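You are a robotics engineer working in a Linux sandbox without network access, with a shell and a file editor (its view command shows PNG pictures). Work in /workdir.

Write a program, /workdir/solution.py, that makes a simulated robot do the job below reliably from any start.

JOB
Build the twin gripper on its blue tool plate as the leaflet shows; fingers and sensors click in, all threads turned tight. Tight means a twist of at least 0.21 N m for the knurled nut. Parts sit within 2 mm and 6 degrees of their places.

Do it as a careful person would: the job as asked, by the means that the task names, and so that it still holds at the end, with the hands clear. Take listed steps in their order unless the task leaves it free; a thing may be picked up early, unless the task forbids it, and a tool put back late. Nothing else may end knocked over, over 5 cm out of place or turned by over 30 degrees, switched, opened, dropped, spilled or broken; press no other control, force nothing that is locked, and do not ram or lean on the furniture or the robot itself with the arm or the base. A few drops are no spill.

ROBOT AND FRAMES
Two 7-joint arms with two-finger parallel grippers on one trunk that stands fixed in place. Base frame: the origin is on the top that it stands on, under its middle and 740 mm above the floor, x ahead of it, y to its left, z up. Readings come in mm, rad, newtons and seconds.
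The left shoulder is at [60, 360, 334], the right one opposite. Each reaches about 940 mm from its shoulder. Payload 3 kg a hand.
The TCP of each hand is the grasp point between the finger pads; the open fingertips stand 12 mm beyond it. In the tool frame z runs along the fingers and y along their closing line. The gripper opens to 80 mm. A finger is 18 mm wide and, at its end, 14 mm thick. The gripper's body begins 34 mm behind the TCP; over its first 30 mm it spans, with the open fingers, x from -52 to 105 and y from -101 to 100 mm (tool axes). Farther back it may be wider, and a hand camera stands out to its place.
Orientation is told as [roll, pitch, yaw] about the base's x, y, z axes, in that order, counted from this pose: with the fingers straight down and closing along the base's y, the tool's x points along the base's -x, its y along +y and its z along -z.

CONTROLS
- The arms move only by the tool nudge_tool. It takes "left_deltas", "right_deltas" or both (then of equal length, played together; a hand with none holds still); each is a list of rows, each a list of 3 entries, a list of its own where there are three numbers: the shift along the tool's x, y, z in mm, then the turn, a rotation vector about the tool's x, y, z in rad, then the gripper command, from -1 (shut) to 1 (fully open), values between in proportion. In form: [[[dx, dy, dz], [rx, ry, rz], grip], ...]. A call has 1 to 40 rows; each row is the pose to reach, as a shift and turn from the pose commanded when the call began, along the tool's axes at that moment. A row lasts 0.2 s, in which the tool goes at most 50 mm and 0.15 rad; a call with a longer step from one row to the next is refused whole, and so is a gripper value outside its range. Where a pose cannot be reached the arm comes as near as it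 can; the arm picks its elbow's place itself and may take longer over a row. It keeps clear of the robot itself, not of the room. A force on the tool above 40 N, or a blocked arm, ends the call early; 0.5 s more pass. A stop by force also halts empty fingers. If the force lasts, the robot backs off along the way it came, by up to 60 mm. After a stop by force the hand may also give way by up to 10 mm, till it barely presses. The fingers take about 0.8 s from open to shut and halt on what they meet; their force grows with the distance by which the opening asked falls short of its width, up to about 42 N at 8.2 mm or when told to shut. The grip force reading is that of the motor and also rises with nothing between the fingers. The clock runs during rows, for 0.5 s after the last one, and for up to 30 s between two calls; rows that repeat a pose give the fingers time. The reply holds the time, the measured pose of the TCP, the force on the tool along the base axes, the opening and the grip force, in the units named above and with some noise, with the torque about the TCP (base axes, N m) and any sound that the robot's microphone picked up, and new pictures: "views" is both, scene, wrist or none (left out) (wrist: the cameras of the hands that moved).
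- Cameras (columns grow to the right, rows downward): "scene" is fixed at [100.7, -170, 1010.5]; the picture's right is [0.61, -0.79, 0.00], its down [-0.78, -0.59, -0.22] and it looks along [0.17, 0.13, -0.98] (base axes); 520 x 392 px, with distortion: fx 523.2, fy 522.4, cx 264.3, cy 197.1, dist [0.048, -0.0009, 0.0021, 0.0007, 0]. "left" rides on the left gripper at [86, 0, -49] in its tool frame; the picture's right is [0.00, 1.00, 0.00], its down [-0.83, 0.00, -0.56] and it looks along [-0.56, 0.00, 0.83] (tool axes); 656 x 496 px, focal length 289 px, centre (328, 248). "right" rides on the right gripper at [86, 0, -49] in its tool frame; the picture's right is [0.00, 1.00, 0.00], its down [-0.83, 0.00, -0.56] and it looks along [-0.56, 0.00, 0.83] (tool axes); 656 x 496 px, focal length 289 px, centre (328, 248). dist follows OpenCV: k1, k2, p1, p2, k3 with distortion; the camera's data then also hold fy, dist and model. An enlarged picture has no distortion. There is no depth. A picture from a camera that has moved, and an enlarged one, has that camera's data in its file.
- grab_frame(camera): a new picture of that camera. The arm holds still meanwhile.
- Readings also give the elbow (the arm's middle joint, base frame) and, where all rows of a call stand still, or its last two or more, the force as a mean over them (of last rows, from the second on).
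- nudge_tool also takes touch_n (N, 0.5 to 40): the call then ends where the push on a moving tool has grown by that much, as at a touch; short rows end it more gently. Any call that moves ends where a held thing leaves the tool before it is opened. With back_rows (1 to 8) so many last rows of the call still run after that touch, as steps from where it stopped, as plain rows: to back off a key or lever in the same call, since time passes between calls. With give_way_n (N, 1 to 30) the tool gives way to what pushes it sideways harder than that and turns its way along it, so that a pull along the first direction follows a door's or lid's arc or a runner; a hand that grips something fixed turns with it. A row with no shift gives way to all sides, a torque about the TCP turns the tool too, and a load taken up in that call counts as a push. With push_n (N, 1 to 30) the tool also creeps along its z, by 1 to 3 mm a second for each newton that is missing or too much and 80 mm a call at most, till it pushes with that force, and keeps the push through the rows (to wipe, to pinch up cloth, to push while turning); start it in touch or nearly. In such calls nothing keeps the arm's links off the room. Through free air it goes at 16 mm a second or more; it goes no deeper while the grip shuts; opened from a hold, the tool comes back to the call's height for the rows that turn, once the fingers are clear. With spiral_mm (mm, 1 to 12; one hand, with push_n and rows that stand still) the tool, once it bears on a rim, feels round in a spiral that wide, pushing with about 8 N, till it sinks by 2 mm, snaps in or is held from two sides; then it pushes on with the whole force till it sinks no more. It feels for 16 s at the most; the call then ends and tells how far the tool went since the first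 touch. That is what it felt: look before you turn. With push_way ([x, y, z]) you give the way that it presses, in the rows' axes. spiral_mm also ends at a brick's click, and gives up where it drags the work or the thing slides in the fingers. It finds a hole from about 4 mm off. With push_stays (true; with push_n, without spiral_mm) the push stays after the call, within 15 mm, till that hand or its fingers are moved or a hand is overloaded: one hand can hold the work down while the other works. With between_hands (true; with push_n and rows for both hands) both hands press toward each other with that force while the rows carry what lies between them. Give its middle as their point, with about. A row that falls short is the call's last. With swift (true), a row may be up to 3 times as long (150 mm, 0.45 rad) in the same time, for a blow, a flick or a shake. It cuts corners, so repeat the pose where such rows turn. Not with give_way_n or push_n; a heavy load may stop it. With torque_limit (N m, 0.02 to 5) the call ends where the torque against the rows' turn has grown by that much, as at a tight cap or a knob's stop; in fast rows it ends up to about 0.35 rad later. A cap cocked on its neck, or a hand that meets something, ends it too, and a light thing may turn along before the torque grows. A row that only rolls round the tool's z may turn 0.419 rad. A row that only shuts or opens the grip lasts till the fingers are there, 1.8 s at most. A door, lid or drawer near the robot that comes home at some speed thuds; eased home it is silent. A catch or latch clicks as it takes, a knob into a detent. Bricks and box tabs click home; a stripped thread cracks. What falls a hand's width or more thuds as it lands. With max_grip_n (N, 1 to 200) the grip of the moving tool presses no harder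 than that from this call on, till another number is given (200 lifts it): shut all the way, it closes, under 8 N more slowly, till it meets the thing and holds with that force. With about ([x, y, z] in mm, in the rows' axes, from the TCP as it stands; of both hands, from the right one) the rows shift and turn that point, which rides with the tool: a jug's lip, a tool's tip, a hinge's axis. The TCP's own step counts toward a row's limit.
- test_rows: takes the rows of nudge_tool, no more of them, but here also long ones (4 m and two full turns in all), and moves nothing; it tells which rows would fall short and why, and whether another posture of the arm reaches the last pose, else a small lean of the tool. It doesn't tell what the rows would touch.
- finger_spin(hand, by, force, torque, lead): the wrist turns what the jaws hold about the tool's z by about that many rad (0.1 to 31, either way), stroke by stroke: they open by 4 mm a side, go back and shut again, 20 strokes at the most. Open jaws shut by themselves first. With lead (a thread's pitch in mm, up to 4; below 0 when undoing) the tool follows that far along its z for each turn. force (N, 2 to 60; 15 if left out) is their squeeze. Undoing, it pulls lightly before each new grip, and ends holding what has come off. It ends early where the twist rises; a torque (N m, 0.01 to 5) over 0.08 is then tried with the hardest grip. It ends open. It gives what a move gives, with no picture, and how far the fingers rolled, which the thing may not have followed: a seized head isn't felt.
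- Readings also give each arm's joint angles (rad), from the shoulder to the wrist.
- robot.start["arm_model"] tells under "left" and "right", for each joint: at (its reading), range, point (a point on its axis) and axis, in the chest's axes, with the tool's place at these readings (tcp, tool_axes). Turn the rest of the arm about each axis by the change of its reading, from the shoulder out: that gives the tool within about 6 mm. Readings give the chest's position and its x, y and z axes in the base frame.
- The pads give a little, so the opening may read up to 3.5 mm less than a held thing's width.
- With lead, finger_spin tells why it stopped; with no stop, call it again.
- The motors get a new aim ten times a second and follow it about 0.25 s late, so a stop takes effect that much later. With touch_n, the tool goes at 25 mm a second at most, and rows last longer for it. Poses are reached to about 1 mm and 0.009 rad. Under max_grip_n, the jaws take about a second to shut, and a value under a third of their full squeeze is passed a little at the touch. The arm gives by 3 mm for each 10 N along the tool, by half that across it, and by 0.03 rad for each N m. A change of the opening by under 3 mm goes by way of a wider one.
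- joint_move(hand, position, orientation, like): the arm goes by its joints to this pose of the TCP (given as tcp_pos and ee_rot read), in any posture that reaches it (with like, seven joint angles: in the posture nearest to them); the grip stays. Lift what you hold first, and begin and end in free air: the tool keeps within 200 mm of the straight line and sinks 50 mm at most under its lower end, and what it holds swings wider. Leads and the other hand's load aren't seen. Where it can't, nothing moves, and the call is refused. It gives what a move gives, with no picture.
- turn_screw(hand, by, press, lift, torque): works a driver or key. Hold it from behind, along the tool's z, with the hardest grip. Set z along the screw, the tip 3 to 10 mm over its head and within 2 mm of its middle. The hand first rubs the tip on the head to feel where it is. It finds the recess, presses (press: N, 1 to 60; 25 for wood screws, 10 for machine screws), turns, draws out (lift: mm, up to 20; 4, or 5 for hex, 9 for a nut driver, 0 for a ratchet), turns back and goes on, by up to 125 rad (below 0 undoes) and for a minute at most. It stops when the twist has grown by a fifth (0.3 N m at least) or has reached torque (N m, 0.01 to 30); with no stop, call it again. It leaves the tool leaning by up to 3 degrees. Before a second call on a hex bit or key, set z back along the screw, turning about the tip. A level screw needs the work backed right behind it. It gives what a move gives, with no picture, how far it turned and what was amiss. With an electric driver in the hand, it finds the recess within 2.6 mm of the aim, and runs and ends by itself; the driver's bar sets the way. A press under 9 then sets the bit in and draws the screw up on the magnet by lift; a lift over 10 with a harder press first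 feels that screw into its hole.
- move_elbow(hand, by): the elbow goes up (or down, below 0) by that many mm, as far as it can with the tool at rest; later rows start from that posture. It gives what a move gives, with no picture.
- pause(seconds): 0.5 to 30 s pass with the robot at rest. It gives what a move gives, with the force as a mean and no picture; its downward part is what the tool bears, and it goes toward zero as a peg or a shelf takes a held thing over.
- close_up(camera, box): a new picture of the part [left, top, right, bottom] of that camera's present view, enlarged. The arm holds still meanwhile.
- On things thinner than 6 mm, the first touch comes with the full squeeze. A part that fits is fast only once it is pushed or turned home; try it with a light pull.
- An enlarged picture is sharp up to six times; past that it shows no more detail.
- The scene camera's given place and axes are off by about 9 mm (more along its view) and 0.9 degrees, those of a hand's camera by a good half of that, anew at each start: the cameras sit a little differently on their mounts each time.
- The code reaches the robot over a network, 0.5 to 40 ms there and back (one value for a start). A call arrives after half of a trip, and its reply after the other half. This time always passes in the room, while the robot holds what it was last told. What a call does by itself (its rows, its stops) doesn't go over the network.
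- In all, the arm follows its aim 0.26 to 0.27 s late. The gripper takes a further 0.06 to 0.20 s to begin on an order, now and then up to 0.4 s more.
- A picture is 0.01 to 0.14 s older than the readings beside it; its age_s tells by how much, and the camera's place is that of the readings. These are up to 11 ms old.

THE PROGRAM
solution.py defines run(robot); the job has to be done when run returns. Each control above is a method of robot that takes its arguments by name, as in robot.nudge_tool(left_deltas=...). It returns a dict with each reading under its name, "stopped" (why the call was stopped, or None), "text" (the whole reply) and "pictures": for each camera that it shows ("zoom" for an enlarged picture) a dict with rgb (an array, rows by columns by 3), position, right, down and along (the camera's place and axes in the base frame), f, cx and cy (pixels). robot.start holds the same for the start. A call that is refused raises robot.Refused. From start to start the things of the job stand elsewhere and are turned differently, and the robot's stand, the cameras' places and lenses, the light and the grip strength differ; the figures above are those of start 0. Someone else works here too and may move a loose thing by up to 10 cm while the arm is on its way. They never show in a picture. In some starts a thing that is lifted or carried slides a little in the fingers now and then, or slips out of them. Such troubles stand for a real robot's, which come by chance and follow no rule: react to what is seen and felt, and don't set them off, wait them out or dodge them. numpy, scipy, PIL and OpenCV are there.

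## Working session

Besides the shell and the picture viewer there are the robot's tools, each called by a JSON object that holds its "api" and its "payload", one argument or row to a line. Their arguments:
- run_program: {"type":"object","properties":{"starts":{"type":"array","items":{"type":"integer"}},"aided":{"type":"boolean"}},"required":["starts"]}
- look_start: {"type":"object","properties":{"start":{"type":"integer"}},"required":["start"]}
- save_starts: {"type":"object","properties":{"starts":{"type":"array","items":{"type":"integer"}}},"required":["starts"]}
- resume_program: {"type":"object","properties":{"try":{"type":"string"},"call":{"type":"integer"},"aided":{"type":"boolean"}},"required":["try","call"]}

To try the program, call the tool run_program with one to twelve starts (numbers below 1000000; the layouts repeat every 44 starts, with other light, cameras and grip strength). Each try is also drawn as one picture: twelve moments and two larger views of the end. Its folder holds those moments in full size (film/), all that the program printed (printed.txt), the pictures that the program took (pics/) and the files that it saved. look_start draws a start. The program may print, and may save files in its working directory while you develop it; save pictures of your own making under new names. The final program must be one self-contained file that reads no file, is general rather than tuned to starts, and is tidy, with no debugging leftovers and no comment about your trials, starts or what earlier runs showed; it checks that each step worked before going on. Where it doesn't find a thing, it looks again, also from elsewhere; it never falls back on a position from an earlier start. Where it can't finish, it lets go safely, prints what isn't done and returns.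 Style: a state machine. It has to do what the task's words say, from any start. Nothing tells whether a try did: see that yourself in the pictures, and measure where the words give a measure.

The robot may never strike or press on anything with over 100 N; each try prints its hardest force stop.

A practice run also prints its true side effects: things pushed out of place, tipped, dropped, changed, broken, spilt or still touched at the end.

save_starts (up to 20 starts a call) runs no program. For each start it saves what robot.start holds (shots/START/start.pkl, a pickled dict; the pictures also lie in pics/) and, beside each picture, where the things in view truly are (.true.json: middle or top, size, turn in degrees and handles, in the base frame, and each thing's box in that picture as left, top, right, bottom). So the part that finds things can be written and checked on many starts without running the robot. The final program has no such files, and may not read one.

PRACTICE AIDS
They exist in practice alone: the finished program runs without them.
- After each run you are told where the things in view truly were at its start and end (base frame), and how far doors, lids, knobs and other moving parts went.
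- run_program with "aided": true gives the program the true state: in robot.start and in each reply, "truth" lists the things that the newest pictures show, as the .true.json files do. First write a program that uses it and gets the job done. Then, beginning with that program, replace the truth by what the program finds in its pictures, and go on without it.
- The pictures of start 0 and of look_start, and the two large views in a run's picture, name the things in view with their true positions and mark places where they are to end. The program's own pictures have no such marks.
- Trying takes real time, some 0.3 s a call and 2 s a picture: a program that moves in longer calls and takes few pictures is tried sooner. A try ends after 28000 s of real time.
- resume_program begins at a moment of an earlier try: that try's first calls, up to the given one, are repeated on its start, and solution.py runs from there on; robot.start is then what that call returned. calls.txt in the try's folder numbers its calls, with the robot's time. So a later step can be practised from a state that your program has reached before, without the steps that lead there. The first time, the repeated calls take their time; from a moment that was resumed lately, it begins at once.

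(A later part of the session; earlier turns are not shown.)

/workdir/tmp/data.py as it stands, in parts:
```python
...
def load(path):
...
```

{"api": "run_program", "payload": {
  "starts": [1,2,5,6,7,9,14,24,26,41,42,43],
  "aided": true
}}

```text
start 1: the program ran to its end; ended at 2769 s after 1129 calls; force stops 0; side effects: none; picture: runs/022_start1/film.png
truly, at the start (base frame, mm): tool plate middle [181.0, -67.0, 14.0], turned -167.0 degrees; centring bush middle [372.0, -26.0, 10.0], turned -81.0 degrees; gripper body middle [434.0, -188.0, 29.0], turned -25.0 degrees; centring bush middle [453.0, -81.0, 10.0], turned -94.0 degrees; gripper body middle [310.0, 202.0, 29.0], turned -179.0 degrees; knurled nut middle [272.0, -276.0, 8.0], turned 65.0 degrees; vee finger middle [213.0, -226.0, 27.0], turned -156.0 degrees; flat finger middle [295.0, -403.0, 27.0], turned -130.0 degrees; sleeve sensor middle [106.0, -196.0, 29.0], turned -134.0 degrees; knurled nut middle [412.0, 5.0, 8.0], turned -74.0 degrees; vee finger middle [224.0, -300.0, 8.0], turned -69.0 degrees; flat finger middle [430.0, -304.0, 27.0], turned 107.0 degrees; sleeve sensor middle [340.0, -216.0, 29.0], turned -121.0 degrees; leaflet middle [620.0, -120.0, 133.0], turned -90.0 degrees
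truly, at the end (base frame, mm): tool plate middle [212.0, -61.0, 14.0], turned -150.0 degrees; gripper body middle [250.0, -23.0, 41.0], turned -150.0 degrees; gripper body middle [160.0, -74.0, 41.0], turned -150.0 degrees; knurled nut middle [146.0, -50.0, 28.0], turned -137.0 degrees; vee finger middle [274.0, -40.0, 88.0], turned -150.0 degrees; flat finger middle [252.0, -53.0, 88.0], turned -150.0 degrees; sleeve sensor middle [190.0, -128.0, 33.0], turned 106.0 degrees; knurled nut middle [237.0, 1.0, 28.0], turned -74.0 degrees; vee finger middle [224.0, -300.0, 8.0], turned -69.0 degrees; flat finger middle [162.0, -104.0, 88.0], turned -150.0 degrees; sleeve sensor middle [281.0, -76.0, 33.0], turned 104.0 degrees; leaflet middle [620.0, -120.0, 133.0], turned -90.0 degrees
filled 11 moves 49 troubles 37 real=4204 CAP

start 2: the program ran to its end; ended at 963 s after 474 calls; force stops 0; side effects: none; picture: runs/022_start2/film.png
truly, at the start (base frame, mm): tool plate middle [381.0, -72.0, 14.0], turned 2.0 degrees; gripper body middle [409.0, 109.0, 29.0], turned -72.0 degrees; gripper body middle [141.0, 131.0, 29.0], turned -15.0 degrees; knurled nut middle [104.0, -19.0, 8.0], turned -110.0 degrees; vee finger middle [150.0, 21.0, 27.0], turned -41.0 degrees; flat finger middle [246.0, -414.0, 27.0], turned 3.0 degrees; sleeve sensor middle [320.0, -385.0, 29.0], turned -121.0 degrees; knurled nut middle [310.0, 144.0, 8.0], turned -108.0 degrees; vee finger middle [243.0, -70.0, 27.0], turned 155.0 degrees; flat finger middle [350.0, -182.0, 27.0], turned -67.0 degrees; sleeve sensor middle [193.0, -57.0, 29.0], turned -59.0 degrees; leaflet middle [596.0, -32.0, 133.0], turned -89.0 degrees
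truly, at the end (base frame, mm): tool plate middle [368.0, -55.0, 14.0], turned 0.0 degrees; gripper body middle [316.0, -71.0, 41.0], turned 0.0 degrees; gripper body middle [420.0, -70.0, 41.0], turned 0.0 degrees; knurled nut middle [420.0, -97.0, 28.0], turned -77.0 degrees; vee finger middle [303.0, -44.0, 88.0], turned 1.0 degrees; flat finger middle [432.0, -43.0, 88.0], turned 0.0 degrees; sleeve sensor middle [420.0, -8.0, 33.0], turned -91.0 degrees; knurled nut middle [316.0, -97.0, 28.0], turned 176.0 degrees; vee finger middle [407.0, -43.0, 88.0], turned -1.0 degrees; flat finger middle [328.0, -44.0, 88.0], turned 0.0 degrees; sleeve sensor middle [316.0, -8.0, 33.0], turned 2.0 degrees; guide bridge middle [440.0, 630.0, 19.0], turned -90.0 degrees; leaflet middle [624.0, 630.0, 133.0], turned -90.0 degrees
filled 11 moves 19 troubles 3 real=1646

start 5: the program ran to its end; ended at 1540 s after 609 calls; force stops 1, the hardest at 44 N; side effects: none; picture: runs/022_start5/film.png
truly, at the start (base frame, mm): tool plate middle [425.0, -67.0, 14.0], turned 86.0 degrees; centring bush middle [371.0, 235.0, 10.0], turned -54.0 degrees; gripper body middle [304.0, 205.0, 29.0], turned 158.0 degrees; centring bush middle [273.0, 6.0, 10.0], turned -10.0 degrees; gripper body middle [151.0, 93.0, 29.0], turned 93.0 degrees; knurled nut middle [140.0, -184.0, 8.0], turned -85.0 degrees; vee finger middle [255.0, -299.0, 8.0], turned -73.0 degrees; flat finger middle [260.0, -57.0, 27.0], turned 24.0 degrees; sleeve sensor middle [247.0, -154.0, 29.0], turned -76.0 degrees; knurled nut middle [409.0, 145.0, 8.0], turned -86.0 degrees; vee finger middle [137.0, -253.0, 27.0], turned 60.0 degrees; flat finger middle [387.0, -394.0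, 27.0], turned -122.0 degrees; sleeve sensor middle [267.0, -107.0, 29.0], turned -70.0 degrees; leaflet middle [614.0, -64.0, 133.0], turned -89.0 degrees; copper sleeve middle [337.0, 385.0, 39.0], turned 90.0 degrees
truly, at the end (base frame, mm): tool plate middle [424.0, -92.0, 14.0], turned 75.0 degrees; gripper body middle [425.0, -146.0, 41.0], turned 74.0 degrees; vee finger middle [255.0, -299.0, 8.0], turned -73.0 degrees; flat finger middle [403.0, -127.0, 88.0], turned 75.0 degrees; sleeve sensor middle [366.0, -130.0, 33.0], turned 30.0 degrees; knurled nut middle [452.0, -152.0, 28.0], turned -89.0 degrees; vee finger middle [384.0, -237.0, 8.0], turned 163.0 degrees; sleeve sensor middle [392.0, -29.0, 33.0], turned 12.0 degrees; leaflet middle [614.0, -64.0, 133.0], turned -89.0 degrees
filled 10 moves 25 troubles 40 real=2382

start 6: the program ran to its end; ended at 1153 s after 451 calls; force stops 0; side effects: none; picture: runs/022_start6/film.png
truly, at the start (base frame, mm): tool plate middle [309.0, -110.0, 14.0], turned -90.0 degrees; centring bush middle [216.0, -118.0, 10.0], turned 41.0 degrees; gripper body middle [447.0, -59.0, 29.0], turned 140.0 degrees; centring bush middle [159.0, -72.0, 10.0], turned 110.0 degrees; gripper body middle [157.0, 186.0, 29.0], turned 146.0 degrees; knurled nut middle [333.0, 114.0, 8.0], turned -9.0 degrees; vee finger middle [388.0, -332.0, 27.0], turned -6.0 degrees; flat finger middle [379.0, -477.0, 27.0], turned 172.0 degrees; knurled nut middle [365.0, 50.0, 8.0], turned 75.0 degrees; vee finger middle [371.0, -276.0, 27.0], turned 140.0 degrees; flat finger middle [102.0, -69.0, 27.0], turned -140.0 degrees; sleeve sensor middle [402.0, -230.0, 29.0], turned -133.0 degrees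; leaflet middle [611.0, -130.0, 133.0], turned -90.0 degrees
truly, at the end (base frame, mm): tool plate middle [295.0, -88.0, 14.0], turned -96.0 degrees; gripper body middle [285.0, -34.0, 41.0], turned -96.0 degrees; gripper body middle [274.0, -138.0, 41.0], turned -96.0 degrees; knurled nut middle [248.0, -135.0, 28.0], turned -163.0 degrees; vee finger middle [302.0, -128.0, 88.0], turned -96.0 degrees; flat finger middle [310.0, -49.0, 88.0], turned -96.0 degrees; sleeve sensor middle [336.0, -144.0, 33.0], turned 76.0 degrees; knurled nut middle [258.0, -32.0, 28.0], turned -78.0 degrees; vee finger middle [313.0, -24.0, 88.0], turned -96.0 degrees; flat finger middle [300.0, -153.0, 88.0], turned -96.0 degrees; sleeve sensor middle [347.0, -41.0, 33.0], turned -154.0 degrees; guide bridge middle [440.0, 580.0, 19.0], turned -90.0 degrees; leaflet middle [623.0, 580.0, 133.0], turned -90.0 degrees
filled 12 moves 15 troubles 2 real=1885

start 7: the program ran to its end; ended at 253 s after 121 calls; force stops 0; side effects: none; picture: runs/022_start7/film.png
truly, at the start (base frame, mm): tool plate middle [190.0, 154.0, 14.0], turned -18.0 degrees; centring bush middle [364.0, -15.0, 10.0], turned 164.0 degrees; gripper body middle [437.0, 246.0, 29.0], turned 110.0 degrees; centring bush middle [198.0, -170.0, 10.0], turned -179.0 degrees; gripper body middle [204.0, 324.0, 29.0], turned -49.0 degrees; knurled nut middle [208.0, -76.0, 8.0], turned 86.0 degrees; vee finger middle [200.0, -253.0, 8.0], turned -93.0 degrees; flat finger middle [322.0, 73.0, 27.0], turned 52.0 degrees; sleeve sensor middle [273.0, -56.0, 29.0], turned 173.0 degrees; knurled nut middle [420.0, -192.0, 8.0], turned -83.0 degrees; vee finger middle [372.0, -292.0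, 27.0], turned -58.0 degrees; flat finger middle [313.0, -392.0, 27.0], turned -36.0 degrees; sleeve sensor middle [402.0, -240.0, 29.0], turned 18.0 degrees; leaflet middle [624.0, -60.0, 133.0], turned -90.0 degrees
truly, at the end (base frame, mm): tool plate middle [190.0, 154.0, 14.0], turned -18.0 degrees; gripper body middle [234.0, 124.0, 41.0], turned -18.0 degrees; centring bush middle [144.0, 182.0, 13.0], turned 132.0 degrees; gripper body middle [204.0, 324.0, 29.0], turned -49.0 degrees; knurled nut middle [208.0, -76.0, 8.0], turned 86.0 degrees; vee finger middle [200.0, -253.0, 8.0], turned -93.0 degrees; flat finger middle [322.0, 73.0, 27.0], turned 52.0 degrees; sleeve sensor middle [273.0, -56.0, 29.0], turned 173.0 degrees; knurled nut middle [420.0, -192.0, 8.0], turned -83.0 degrees; vee finger middle [372.0, -292.0, 27.0], turned -58.0 degrees; flat finger middle [313.0, -392.0, 27.0], turned -36.0 degrees; sleeve sensor middle [402.0, -240.0, 29.0], turned 18.0 degrees; guide bridge middle [440.0, 630.0, 19.0], turned -90.0 degrees; leaflet middle [624.0, 630.0, 133.0], turned -90.0 degrees
filled 3 moves 4 troubles 2 real=677

start 9: the program did not end by itself; ended at 63 s after 42 calls; force stops 0; side effects: none; picture: runs/022_start9/film.png
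truly, at the start (base frame, mm): tool plate middle [426.0, 97.0, 14.0], turned 88.0 degrees; centring bush middle [331.0, 201.0, 10.0], turned -178.0 degrees; gripper body middle [308.0, -103.0, 29.0], turned 12.0 degrees; centring bush middle [168.0, 60.0, 10.0], turned -101.0 degrees; gripper body middle [187.0, 151.0, 29.0], turned -67.0 degrees; knurled nut middle [394.0, -179.0, 8.0], turned 174.0 degrees; vee finger middle [455.0, -114.0, 27.0], turned -117.0 degrees; flat finger middle [221.0, -151.0, 27.0], turned -129.0 degrees; sleeve sensor middle [414.0, -87.0, 29.0], turned 64.0 degrees; knurled nut middle [179.0, -44.0, 8.0], turned -75.0 degrees; vee finger middle [295.0, -382.0, 8.0], turned 173.0 degrees; flat finger middle [515.0, -287.0, 27.0], turned -157.0 degrees; sleeve sensor middle [462.0, -76.0, 29.0], turned 15.0 degrees; leaflet middle [612.0, -47.0, 133.0], turned -92.0 degrees
truly, at the end (base frame, mm): tool plate middle [426.0, 97.0, 14.0], turned 88.0 degrees; centring bush middle [331.0, 201.0, 10.0], turned -178.0 degrees; gripper body middle [308.0, -103.0, 29.0], turned 12.0 degrees; centring bush middle [168.0, 60.0, 10.0], turned -101.0 degrees; gripper body middle [187.0, 151.0, 29.0], turned -67.0 degrees; knurled nut middle [394.0, -179.0, 8.0], turned 174.0 degrees; vee finger middle [455.0, -114.0, 27.0], turned -117.0 degrees; flat finger middle [221.0, -151.0, 27.0], turned -129.0 degrees; sleeve sensor middle [414.0, -87.0, 29.0], turned 64.0 degrees; knurled nut middle [179.0, -44.0, 8.0], turned -75.0 degrees; vee finger middle [295.0, -382.0, 8.0], turned 173.0 degrees; sleeve sensor middle [462.0, -76.0, 29.0], turned 15.0 degrees; copper sleeve middle [337.0, 385.0, 39.0], turned 90.0 degrees; aluminium sleeve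 middle [293.0, 385.0, 39.0], turned 90.0 degrees; leaflet middle [612.0, -47.0, 133.0], turned -92.0 degrees

start 14: the program ran to its end; ended at 1747 s after 847 calls; force stops 0; side effects: none; picture: runs/022_start14/film.png
truly, at the start (base frame, mm): tool plate middle [353.0, -53.0, 14.0], turned -133.0 degrees; centring bush middle [539.0, 188.0, 10.0], turned -54.0 degrees; gripper body middle [138.0, -13.0, 29.0], turned 46.0 degrees; centring bush middle [468.0, 163.0, 10.0], turned -99.0 degrees; gripper body middle [159.0, 116.0, 29.0], turned -166.0 degrees; knurled nut middle [464.0, 106.0, 8.0], turned 21.0 degrees; vee finger middle [373.0, -196.0, 8.0], turned 110.0 degrees; flat finger middle [115.0, -220.0, 27.0], turned 134.0 degrees; sleeve sensor middle [125.0, -136.0, 29.0], turned -43.0 degrees; knurled nut middle [366.0, 164.0, 8.0], turned 97.0 degrees; vee finger middle [214.0, -52.0, 27.0], turned -138.0 degrees; flat finger middle [264.0, 95.0, 27.0], turned 152.0 degrees; sleeve sensor middle [170.0, -218.0, 29.0], turned -147.0 degrees; leaflet middle [618.0, -80.0, 133.0], turned -90.0 degrees
truly, at the end (base frame, mm): tool plate middle [352.0, -60.0, 14.0], turned -133.0 degrees; gripper body middle [305.0, -88.0, 41.0], turned -133.0 degrees; gripper body middle [376.0, -12.0, 41.0], turned -133.0 degrees; knurled nut middle [285.0, -70.0, 28.0], turned -82.0 degrees; vee finger middle [404.0, -21.0, 88.0], turned -133.0 degrees; flat finger middle [317.0, -115.0, 88.0], turned -133.0 degrees; sleeve sensor middle [351.0, -130.0, 33.0], turned 34.0 degrees; knurled nut middle [356.0, 7.0, 28.0], turned 89.0 degrees; vee finger middle [334.0, -97.0, 88.0], turned -133.0 degrees; flat finger middle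 [387.0, -39.0, 88.0], turned -133.0 degrees; sleeve sensor middle [421.0, -54.0, 33.0], turned 140.0 degrees; guide bridge middle [440.0, 630.0, 19.0], turned -90.0 degrees; leaflet middle [624.0, 630.0, 133.0], turned -90.0 degrees
filled 12 moves 20 troubles 19 real=2759

start 24: the program ran to its end; ended at 1192 s after 1079 calls; force stops 0; side effects: none; picture: runs/022_start24/film.png
truly, at the start (base frame, mm): tool plate middle [301.0, -46.0, 14.0], turned -85.0 degrees; centring bush middle [366.0, 205.0, 10.0], turned -22.0 degrees; gripper body middle [313.0, 125.0, 29.0], turned 105.0 degrees; centring bush middle [444.0, -37.0, 10.0], turned 76.0 degrees; gripper body middle [115.0, -72.0, 29.0], turned -76.0 degrees; knurled nut middle [431.0, 18.0, 8.0], turned -59.0 degrees; vee finger middle [199.0, -169.0, 27.0], turned 14.0 degrees; flat finger middle [289.0, -381.0, 8.0], turned -6.0 degrees; sleeve sensor middle [400.0, -194.0, 29.0], turned 130.0 degrees; knurled nut middle [415.0, -97.0, 8.0], turned 66.0 degrees; vee finger middle [154.0, -232.0, 27.0], turned 66.0 degrees; flat finger middle [198.0, -71.0, 27.0], turned -164.0 degrees; sleeve sensor middle [223.0, -312.0, 29.0], turned 167.0 degrees; leaflet middle [624.0, -60.0, 133.0], turned -90.0 degrees
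truly, at the end (base frame, mm): tool plate middle [285.0, -28.0, 14.0], turned -92.0 degrees; gripper body middle [272.0, 25.0, 41.0], turned -92.0 degrees; centring bush middle [295.0, -80.0, 13.0], turned 29.0 degrees; gripper body middle [268.0, -79.0, 41.0], turned -92.0 degrees; knurled nut middle [245.0, 26.0, 28.0], turned -166.0 degrees; vee finger middle [199.0, -169.0, 27.0], turned 14.0 degrees; sleeve sensor middle [334.0, 22.0, 33.0], turned 53.0 degrees; knurled nut middle [241.0, -78.0, 28.0], turned -24.0 degrees; vee finger middle [154.0, -232.0, 27.0], turned 66.0 degrees; flat finger middle [198.0, -71.0, 27.0], turned -164.0 degrees; leaflet middle [624.0, -60.0, 133.0], turned -90.0 degrees
filled 7 moves 47 troubles 40 real=1838

start 26: the program ran to its end; ended at 886 s after 378 calls; force stops 0; side effects: none; picture: runs/022_start26/film.png
truly, at the start (base frame, mm): tool plate middle [383.0, -84.0, 14.0], turned -154.0 degrees; gripper body middle [201.0, 10.0, 29.0], turned -29.0 degrees; centring bush middle [413.0, -228.0, 10.0], turned 173.0 degrees; gripper body middle [204.0, 166.0, 29.0], turned -49.0 degrees; knurled nut middle [300.0, 168.0, 8.0], turned -102.0 degrees; vee finger middle [323.0, -303.0, 27.0], turned -9.0 degrees; flat finger middle [117.0, -97.0, 27.0], turned -111.0 degrees; sleeve sensor middle [133.0, -231.0, 29.0], turned -38.0 degrees; knurled nut middle [404.0, 128.0, 8.0], turned 2.0 degrees; vee finger middle [231.0, -144.0, 27.0], turned -43.0 degrees; flat finger middle [431.0, -403.0, 27.0], turned -3.0 degrees; sleeve sensor middle [239.0, -291.0, 8.0], turned -178.0 degrees; leaflet middle [611.0, -69.0, 133.0], turned -88.0 degrees
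truly, at the end (base frame, mm): tool plate middle [393.0, -73.0, 14.0], turned -159.0 degrees; gripper body middle [340.0, -77.0, 41.0], turned -159.0 degrees; gripper body middle [437.0, -40.0, 41.0], turned -159.0 degrees; knurled nut middle [427.0, -16.0, 28.0], turned -151.0 degrees; vee finger middle [323.0, -303.0, 27.0], turned -9.0 degrees; flat finger middle [117.0, -97.0, 27.0], turned -111.0 degrees; sleeve sensor middle [133.0, -231.0, 29.0], turned -38.0 degrees; knurled nut middle [330.0, -53.0, 28.0], turned -61.0 degrees; vee finger middle [231.0, -144.0, 27.0], turned -43.0 degrees; flat finger middle [431.0, -403.0, 27.0], turned -3.0 degrees; sleeve sensor middle [239.0, -291.0, 8.0], turned -178.0 degrees; guide bridge middle [440.0, 630.0, 19.0], turned -90.0 degrees; leaflet middle [623.0, 630.0, 133.0], turned -90.0 degrees
filled 6 moves 46 troubles 40 real=1608

start 41: the program ran to its end; ended at 460 s after 265 calls; force stops 0; side effects: none; picture: runs/022_start41/film.png
truly, at the start (base frame, mm): tool plate middle [198.0, -157.0, 14.0], turned 93.0 degrees; centring bush middle [321.0, -93.0, 10.0], turned -153.0 degrees; gripper body middle [205.0, 77.0, 29.0], turned 173.0 degrees; centring bush middle [285.0, -32.0, 10.0], turned 21.0 degrees; gripper body middle [426.0, 174.0, 29.0], turned 12.0 degrees; knurled nut middle [216.0, -296.0, 8.0], turned -176.0 degrees; vee finger middle [461.0, -418.0, 27.0], turned -126.0 degrees; flat finger middle [442.0, -122.0, 27.0], turned 131.0 degrees; sleeve sensor middle [311.0, -225.0, 29.0], turned -20.0 degrees; knurled nut middle [373.0, -186.0, 8.0], turned -25.0 degrees; vee finger middle [432.0, -377.0, 27.0], turned 154.0 degrees; flat finger middle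 [258.0, -423.0, 31.0], turned 57.0 degrees; sleeve sensor middle [379.0, -320.0, 29.0], turned -39.0 degrees; leaflet middle [619.0, -166.0, 133.0], turned -89.0 degrees
truly, at the end (base frame, mm): tool plate middle [198.0, -157.0, 14.0], turned 93.0 degrees; centring bush middle [191.0, -211.0, 17.0], turned 28.0 degrees; gripper body middle [205.0, 77.0, 29.0], turned 173.0 degrees; centring bush middle [285.0, -32.0, 10.0], turned 21.0 degrees; gripper body middle [426.0, 174.0, 29.0], turned 12.0 degrees; knurled nut middle [216.0, -296.0, 8.0], turned -176.0 degrees; vee finger middle [461.0, -418.0, 27.0], turned -126.0 degrees; flat finger middle [442.0, -122.0, 27.0], turned 131.0 degrees; sleeve sensor middle [311.0, -225.0, 29.0], turned -20.0 degrees; knurled nut middle [373.0, -186.0, 8.0], turned -25.0 degrees; vee finger middle [432.0, -377.0, 27.0], turned 154.0 degrees; flat finger middle [258.0, -423.0, 31.0], turned 57.0 degrees; sleeve sensor middle [379.0, -320.0, 29.0], turned -39.0 degrees; guide bridge middle [440.0, 530.0, 19.0], turned -90.0 degrees
filled 0 moves 1 troubles 6 real=838

start 42: the program ran to its end; ended at 1128 s after 362 calls; force stops 0; side effects: none; picture: runs/022_start42/film.png
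truly, at the start (base frame, mm): tool plate middle [327.0, 9.0, 14.0], turned -110.0 degrees; centring bush middle [248.0, -178.0, 10.0], turned -107.0 degrees; gripper body middle [153.0, 198.0, 29.0], turned 151.0 degrees; gripper body middle [297.0, 203.0, 29.0], turned 31.0 degrees; knurled nut middle [466.0, -125.0, 8.0], turned 110.0 degrees; vee finger middle [223.0, -291.0, 8.0], turned 121.0 degrees; flat finger middle [445.0, -189.0, 27.0], turned -113.0 degrees; sleeve sensor middle [391.0, -175.0, 29.0], turned 76.0 degrees; knurled nut middle [170.0, -135.0, 8.0], turned -115.0 degrees; vee finger middle [172.0, -368.0, 27.0], turned 34.0 degrees; flat finger middle [255.0, -427.0, 27.0], turned 91.0 degrees; sleeve sensor middle [130.0, -228.0, 29.0], turned 3.0 degrees; leaflet middle [611.0, -76.0, 133.0], turned -92.0 degrees
truly, at the end (base frame, mm): tool plate middle [325.0, 6.0, 14.0], turned -105.0 degrees; gripper body middle [297.0, -41.0, 41.0], turned -105.0 degrees; gripper body middle [323.0, 59.0, 41.0], turned -105.0 degrees; knurled nut middle [271.0, -34.0, 28.0], turned -157.0 degrees; vee finger middle [223.0, -291.0, 8.0], turned 121.0 degrees; flat finger middle [445.0, -189.0, 27.0], turned -113.0 degrees; sleeve sensor middle [383.0, 44.0, 33.0], turned -74.0 degrees; knurled nut middle [297.0, 67.0, 28.0], turned 126.0 degrees; vee finger middle [172.0, -368.0, 27.0], turned 34.0 degrees; flat finger middle [255.0, -427.0, 27.0], turned 91.0 degrees; sleeve sensor middle [130.0, -228.0, 29.0], turned 3.0 degrees; guide bridge middle [440.0, 630.0, 19.0], turned -90.0 degrees; leaflet middle [623.0, 630.0, 133.0], turned -90.0 degrees; leaflet middle [611.0, -76.0, 133.0], turned -92.0 degrees
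filled 7 moves 48 troubles 40 real=1871

start 43: the program ran to its end; ended at 223 s after 96 calls; force stops 0; side effects: none; picture: runs/022_start43/film.png
truly, at the start (base frame, mm): tool plate middle [195.0, -215.0, 14.0], turned 5.0 degrees; centring bush middle [371.0, -134.0, 10.0], turned -162.0 degrees; gripper body middle [423.0, 127.0, 29.0], turned -130.0 degrees; centring bush middle [461.0, -368.0, 10.0], turned 111.0 degrees; gripper body middle [105.0, -80.0, 29.0], turned -24.0 degrees; knurled nut middle [265.0, -369.0, 8.0], turned 17.0 degrees; vee finger middle [208.0, -510.0, 27.0], turned -12.0 degrees; flat finger middle [341.0, -345.0, 27.0], turned -22.0 degrees; sleeve sensor middle [397.0, -282.0, 29.0], turned 98.0 degrees; knurled nut middle [454.0, 42.0, 8.0], turned -34.0 degrees; vee finger middle [207.0, -362.0, 27.0], turned 75.0 degrees; flat finger middle [274.0, -612.0, 27.0], turned 16.0 degrees; sleeve sensor middle [411.0, -558.0, 29.0], turned 46.0 degrees; leaflet middle [624.0, -260.0, 133.0], turned -90.0 degrees; copper sleeve middle [337.0, 185.0, 39.0], turned 90.0 degrees
truly, at the end (base frame, mm): tool plate middle [194.0, -215.0, 14.0], turned 5.0 degrees; centring bush middle [375.0, -147.0, 6.0], turned -157.0 degrees; gripper body middle [423.0, 127.0, 29.0], turned -130.0 degrees; centring bush middle [245.0, -198.0, 13.0], turned -54.0 degrees; gripper body middle [105.0, -80.0, 29.0], turned -24.0 degrees; knurled nut middle [265.0, -369.0, 8.0], turned 17.0 degrees; vee finger middle [208.0, -510.0, 27.0], turned -12.0 degrees; flat finger middle [341.0, -345.0, 27.0], turned -22.0 degrees; sleeve sensor middle [397.0, -282.0, 29.0], turned 98.0 degrees; knurled nut middle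 [454.0, 42.0, 8.0], turned -34.0 degrees; vee finger middle [207.0, -362.0, 27.0], turned 75.0 degrees; flat finger middle [274.0, -612.0, 27.0], turned 16.0 degrees; sleeve sensor middle [411.0, -558.0, 29.0], turned 46.0 degrees
filled 1 moves 3 troubles 1 real=663
```

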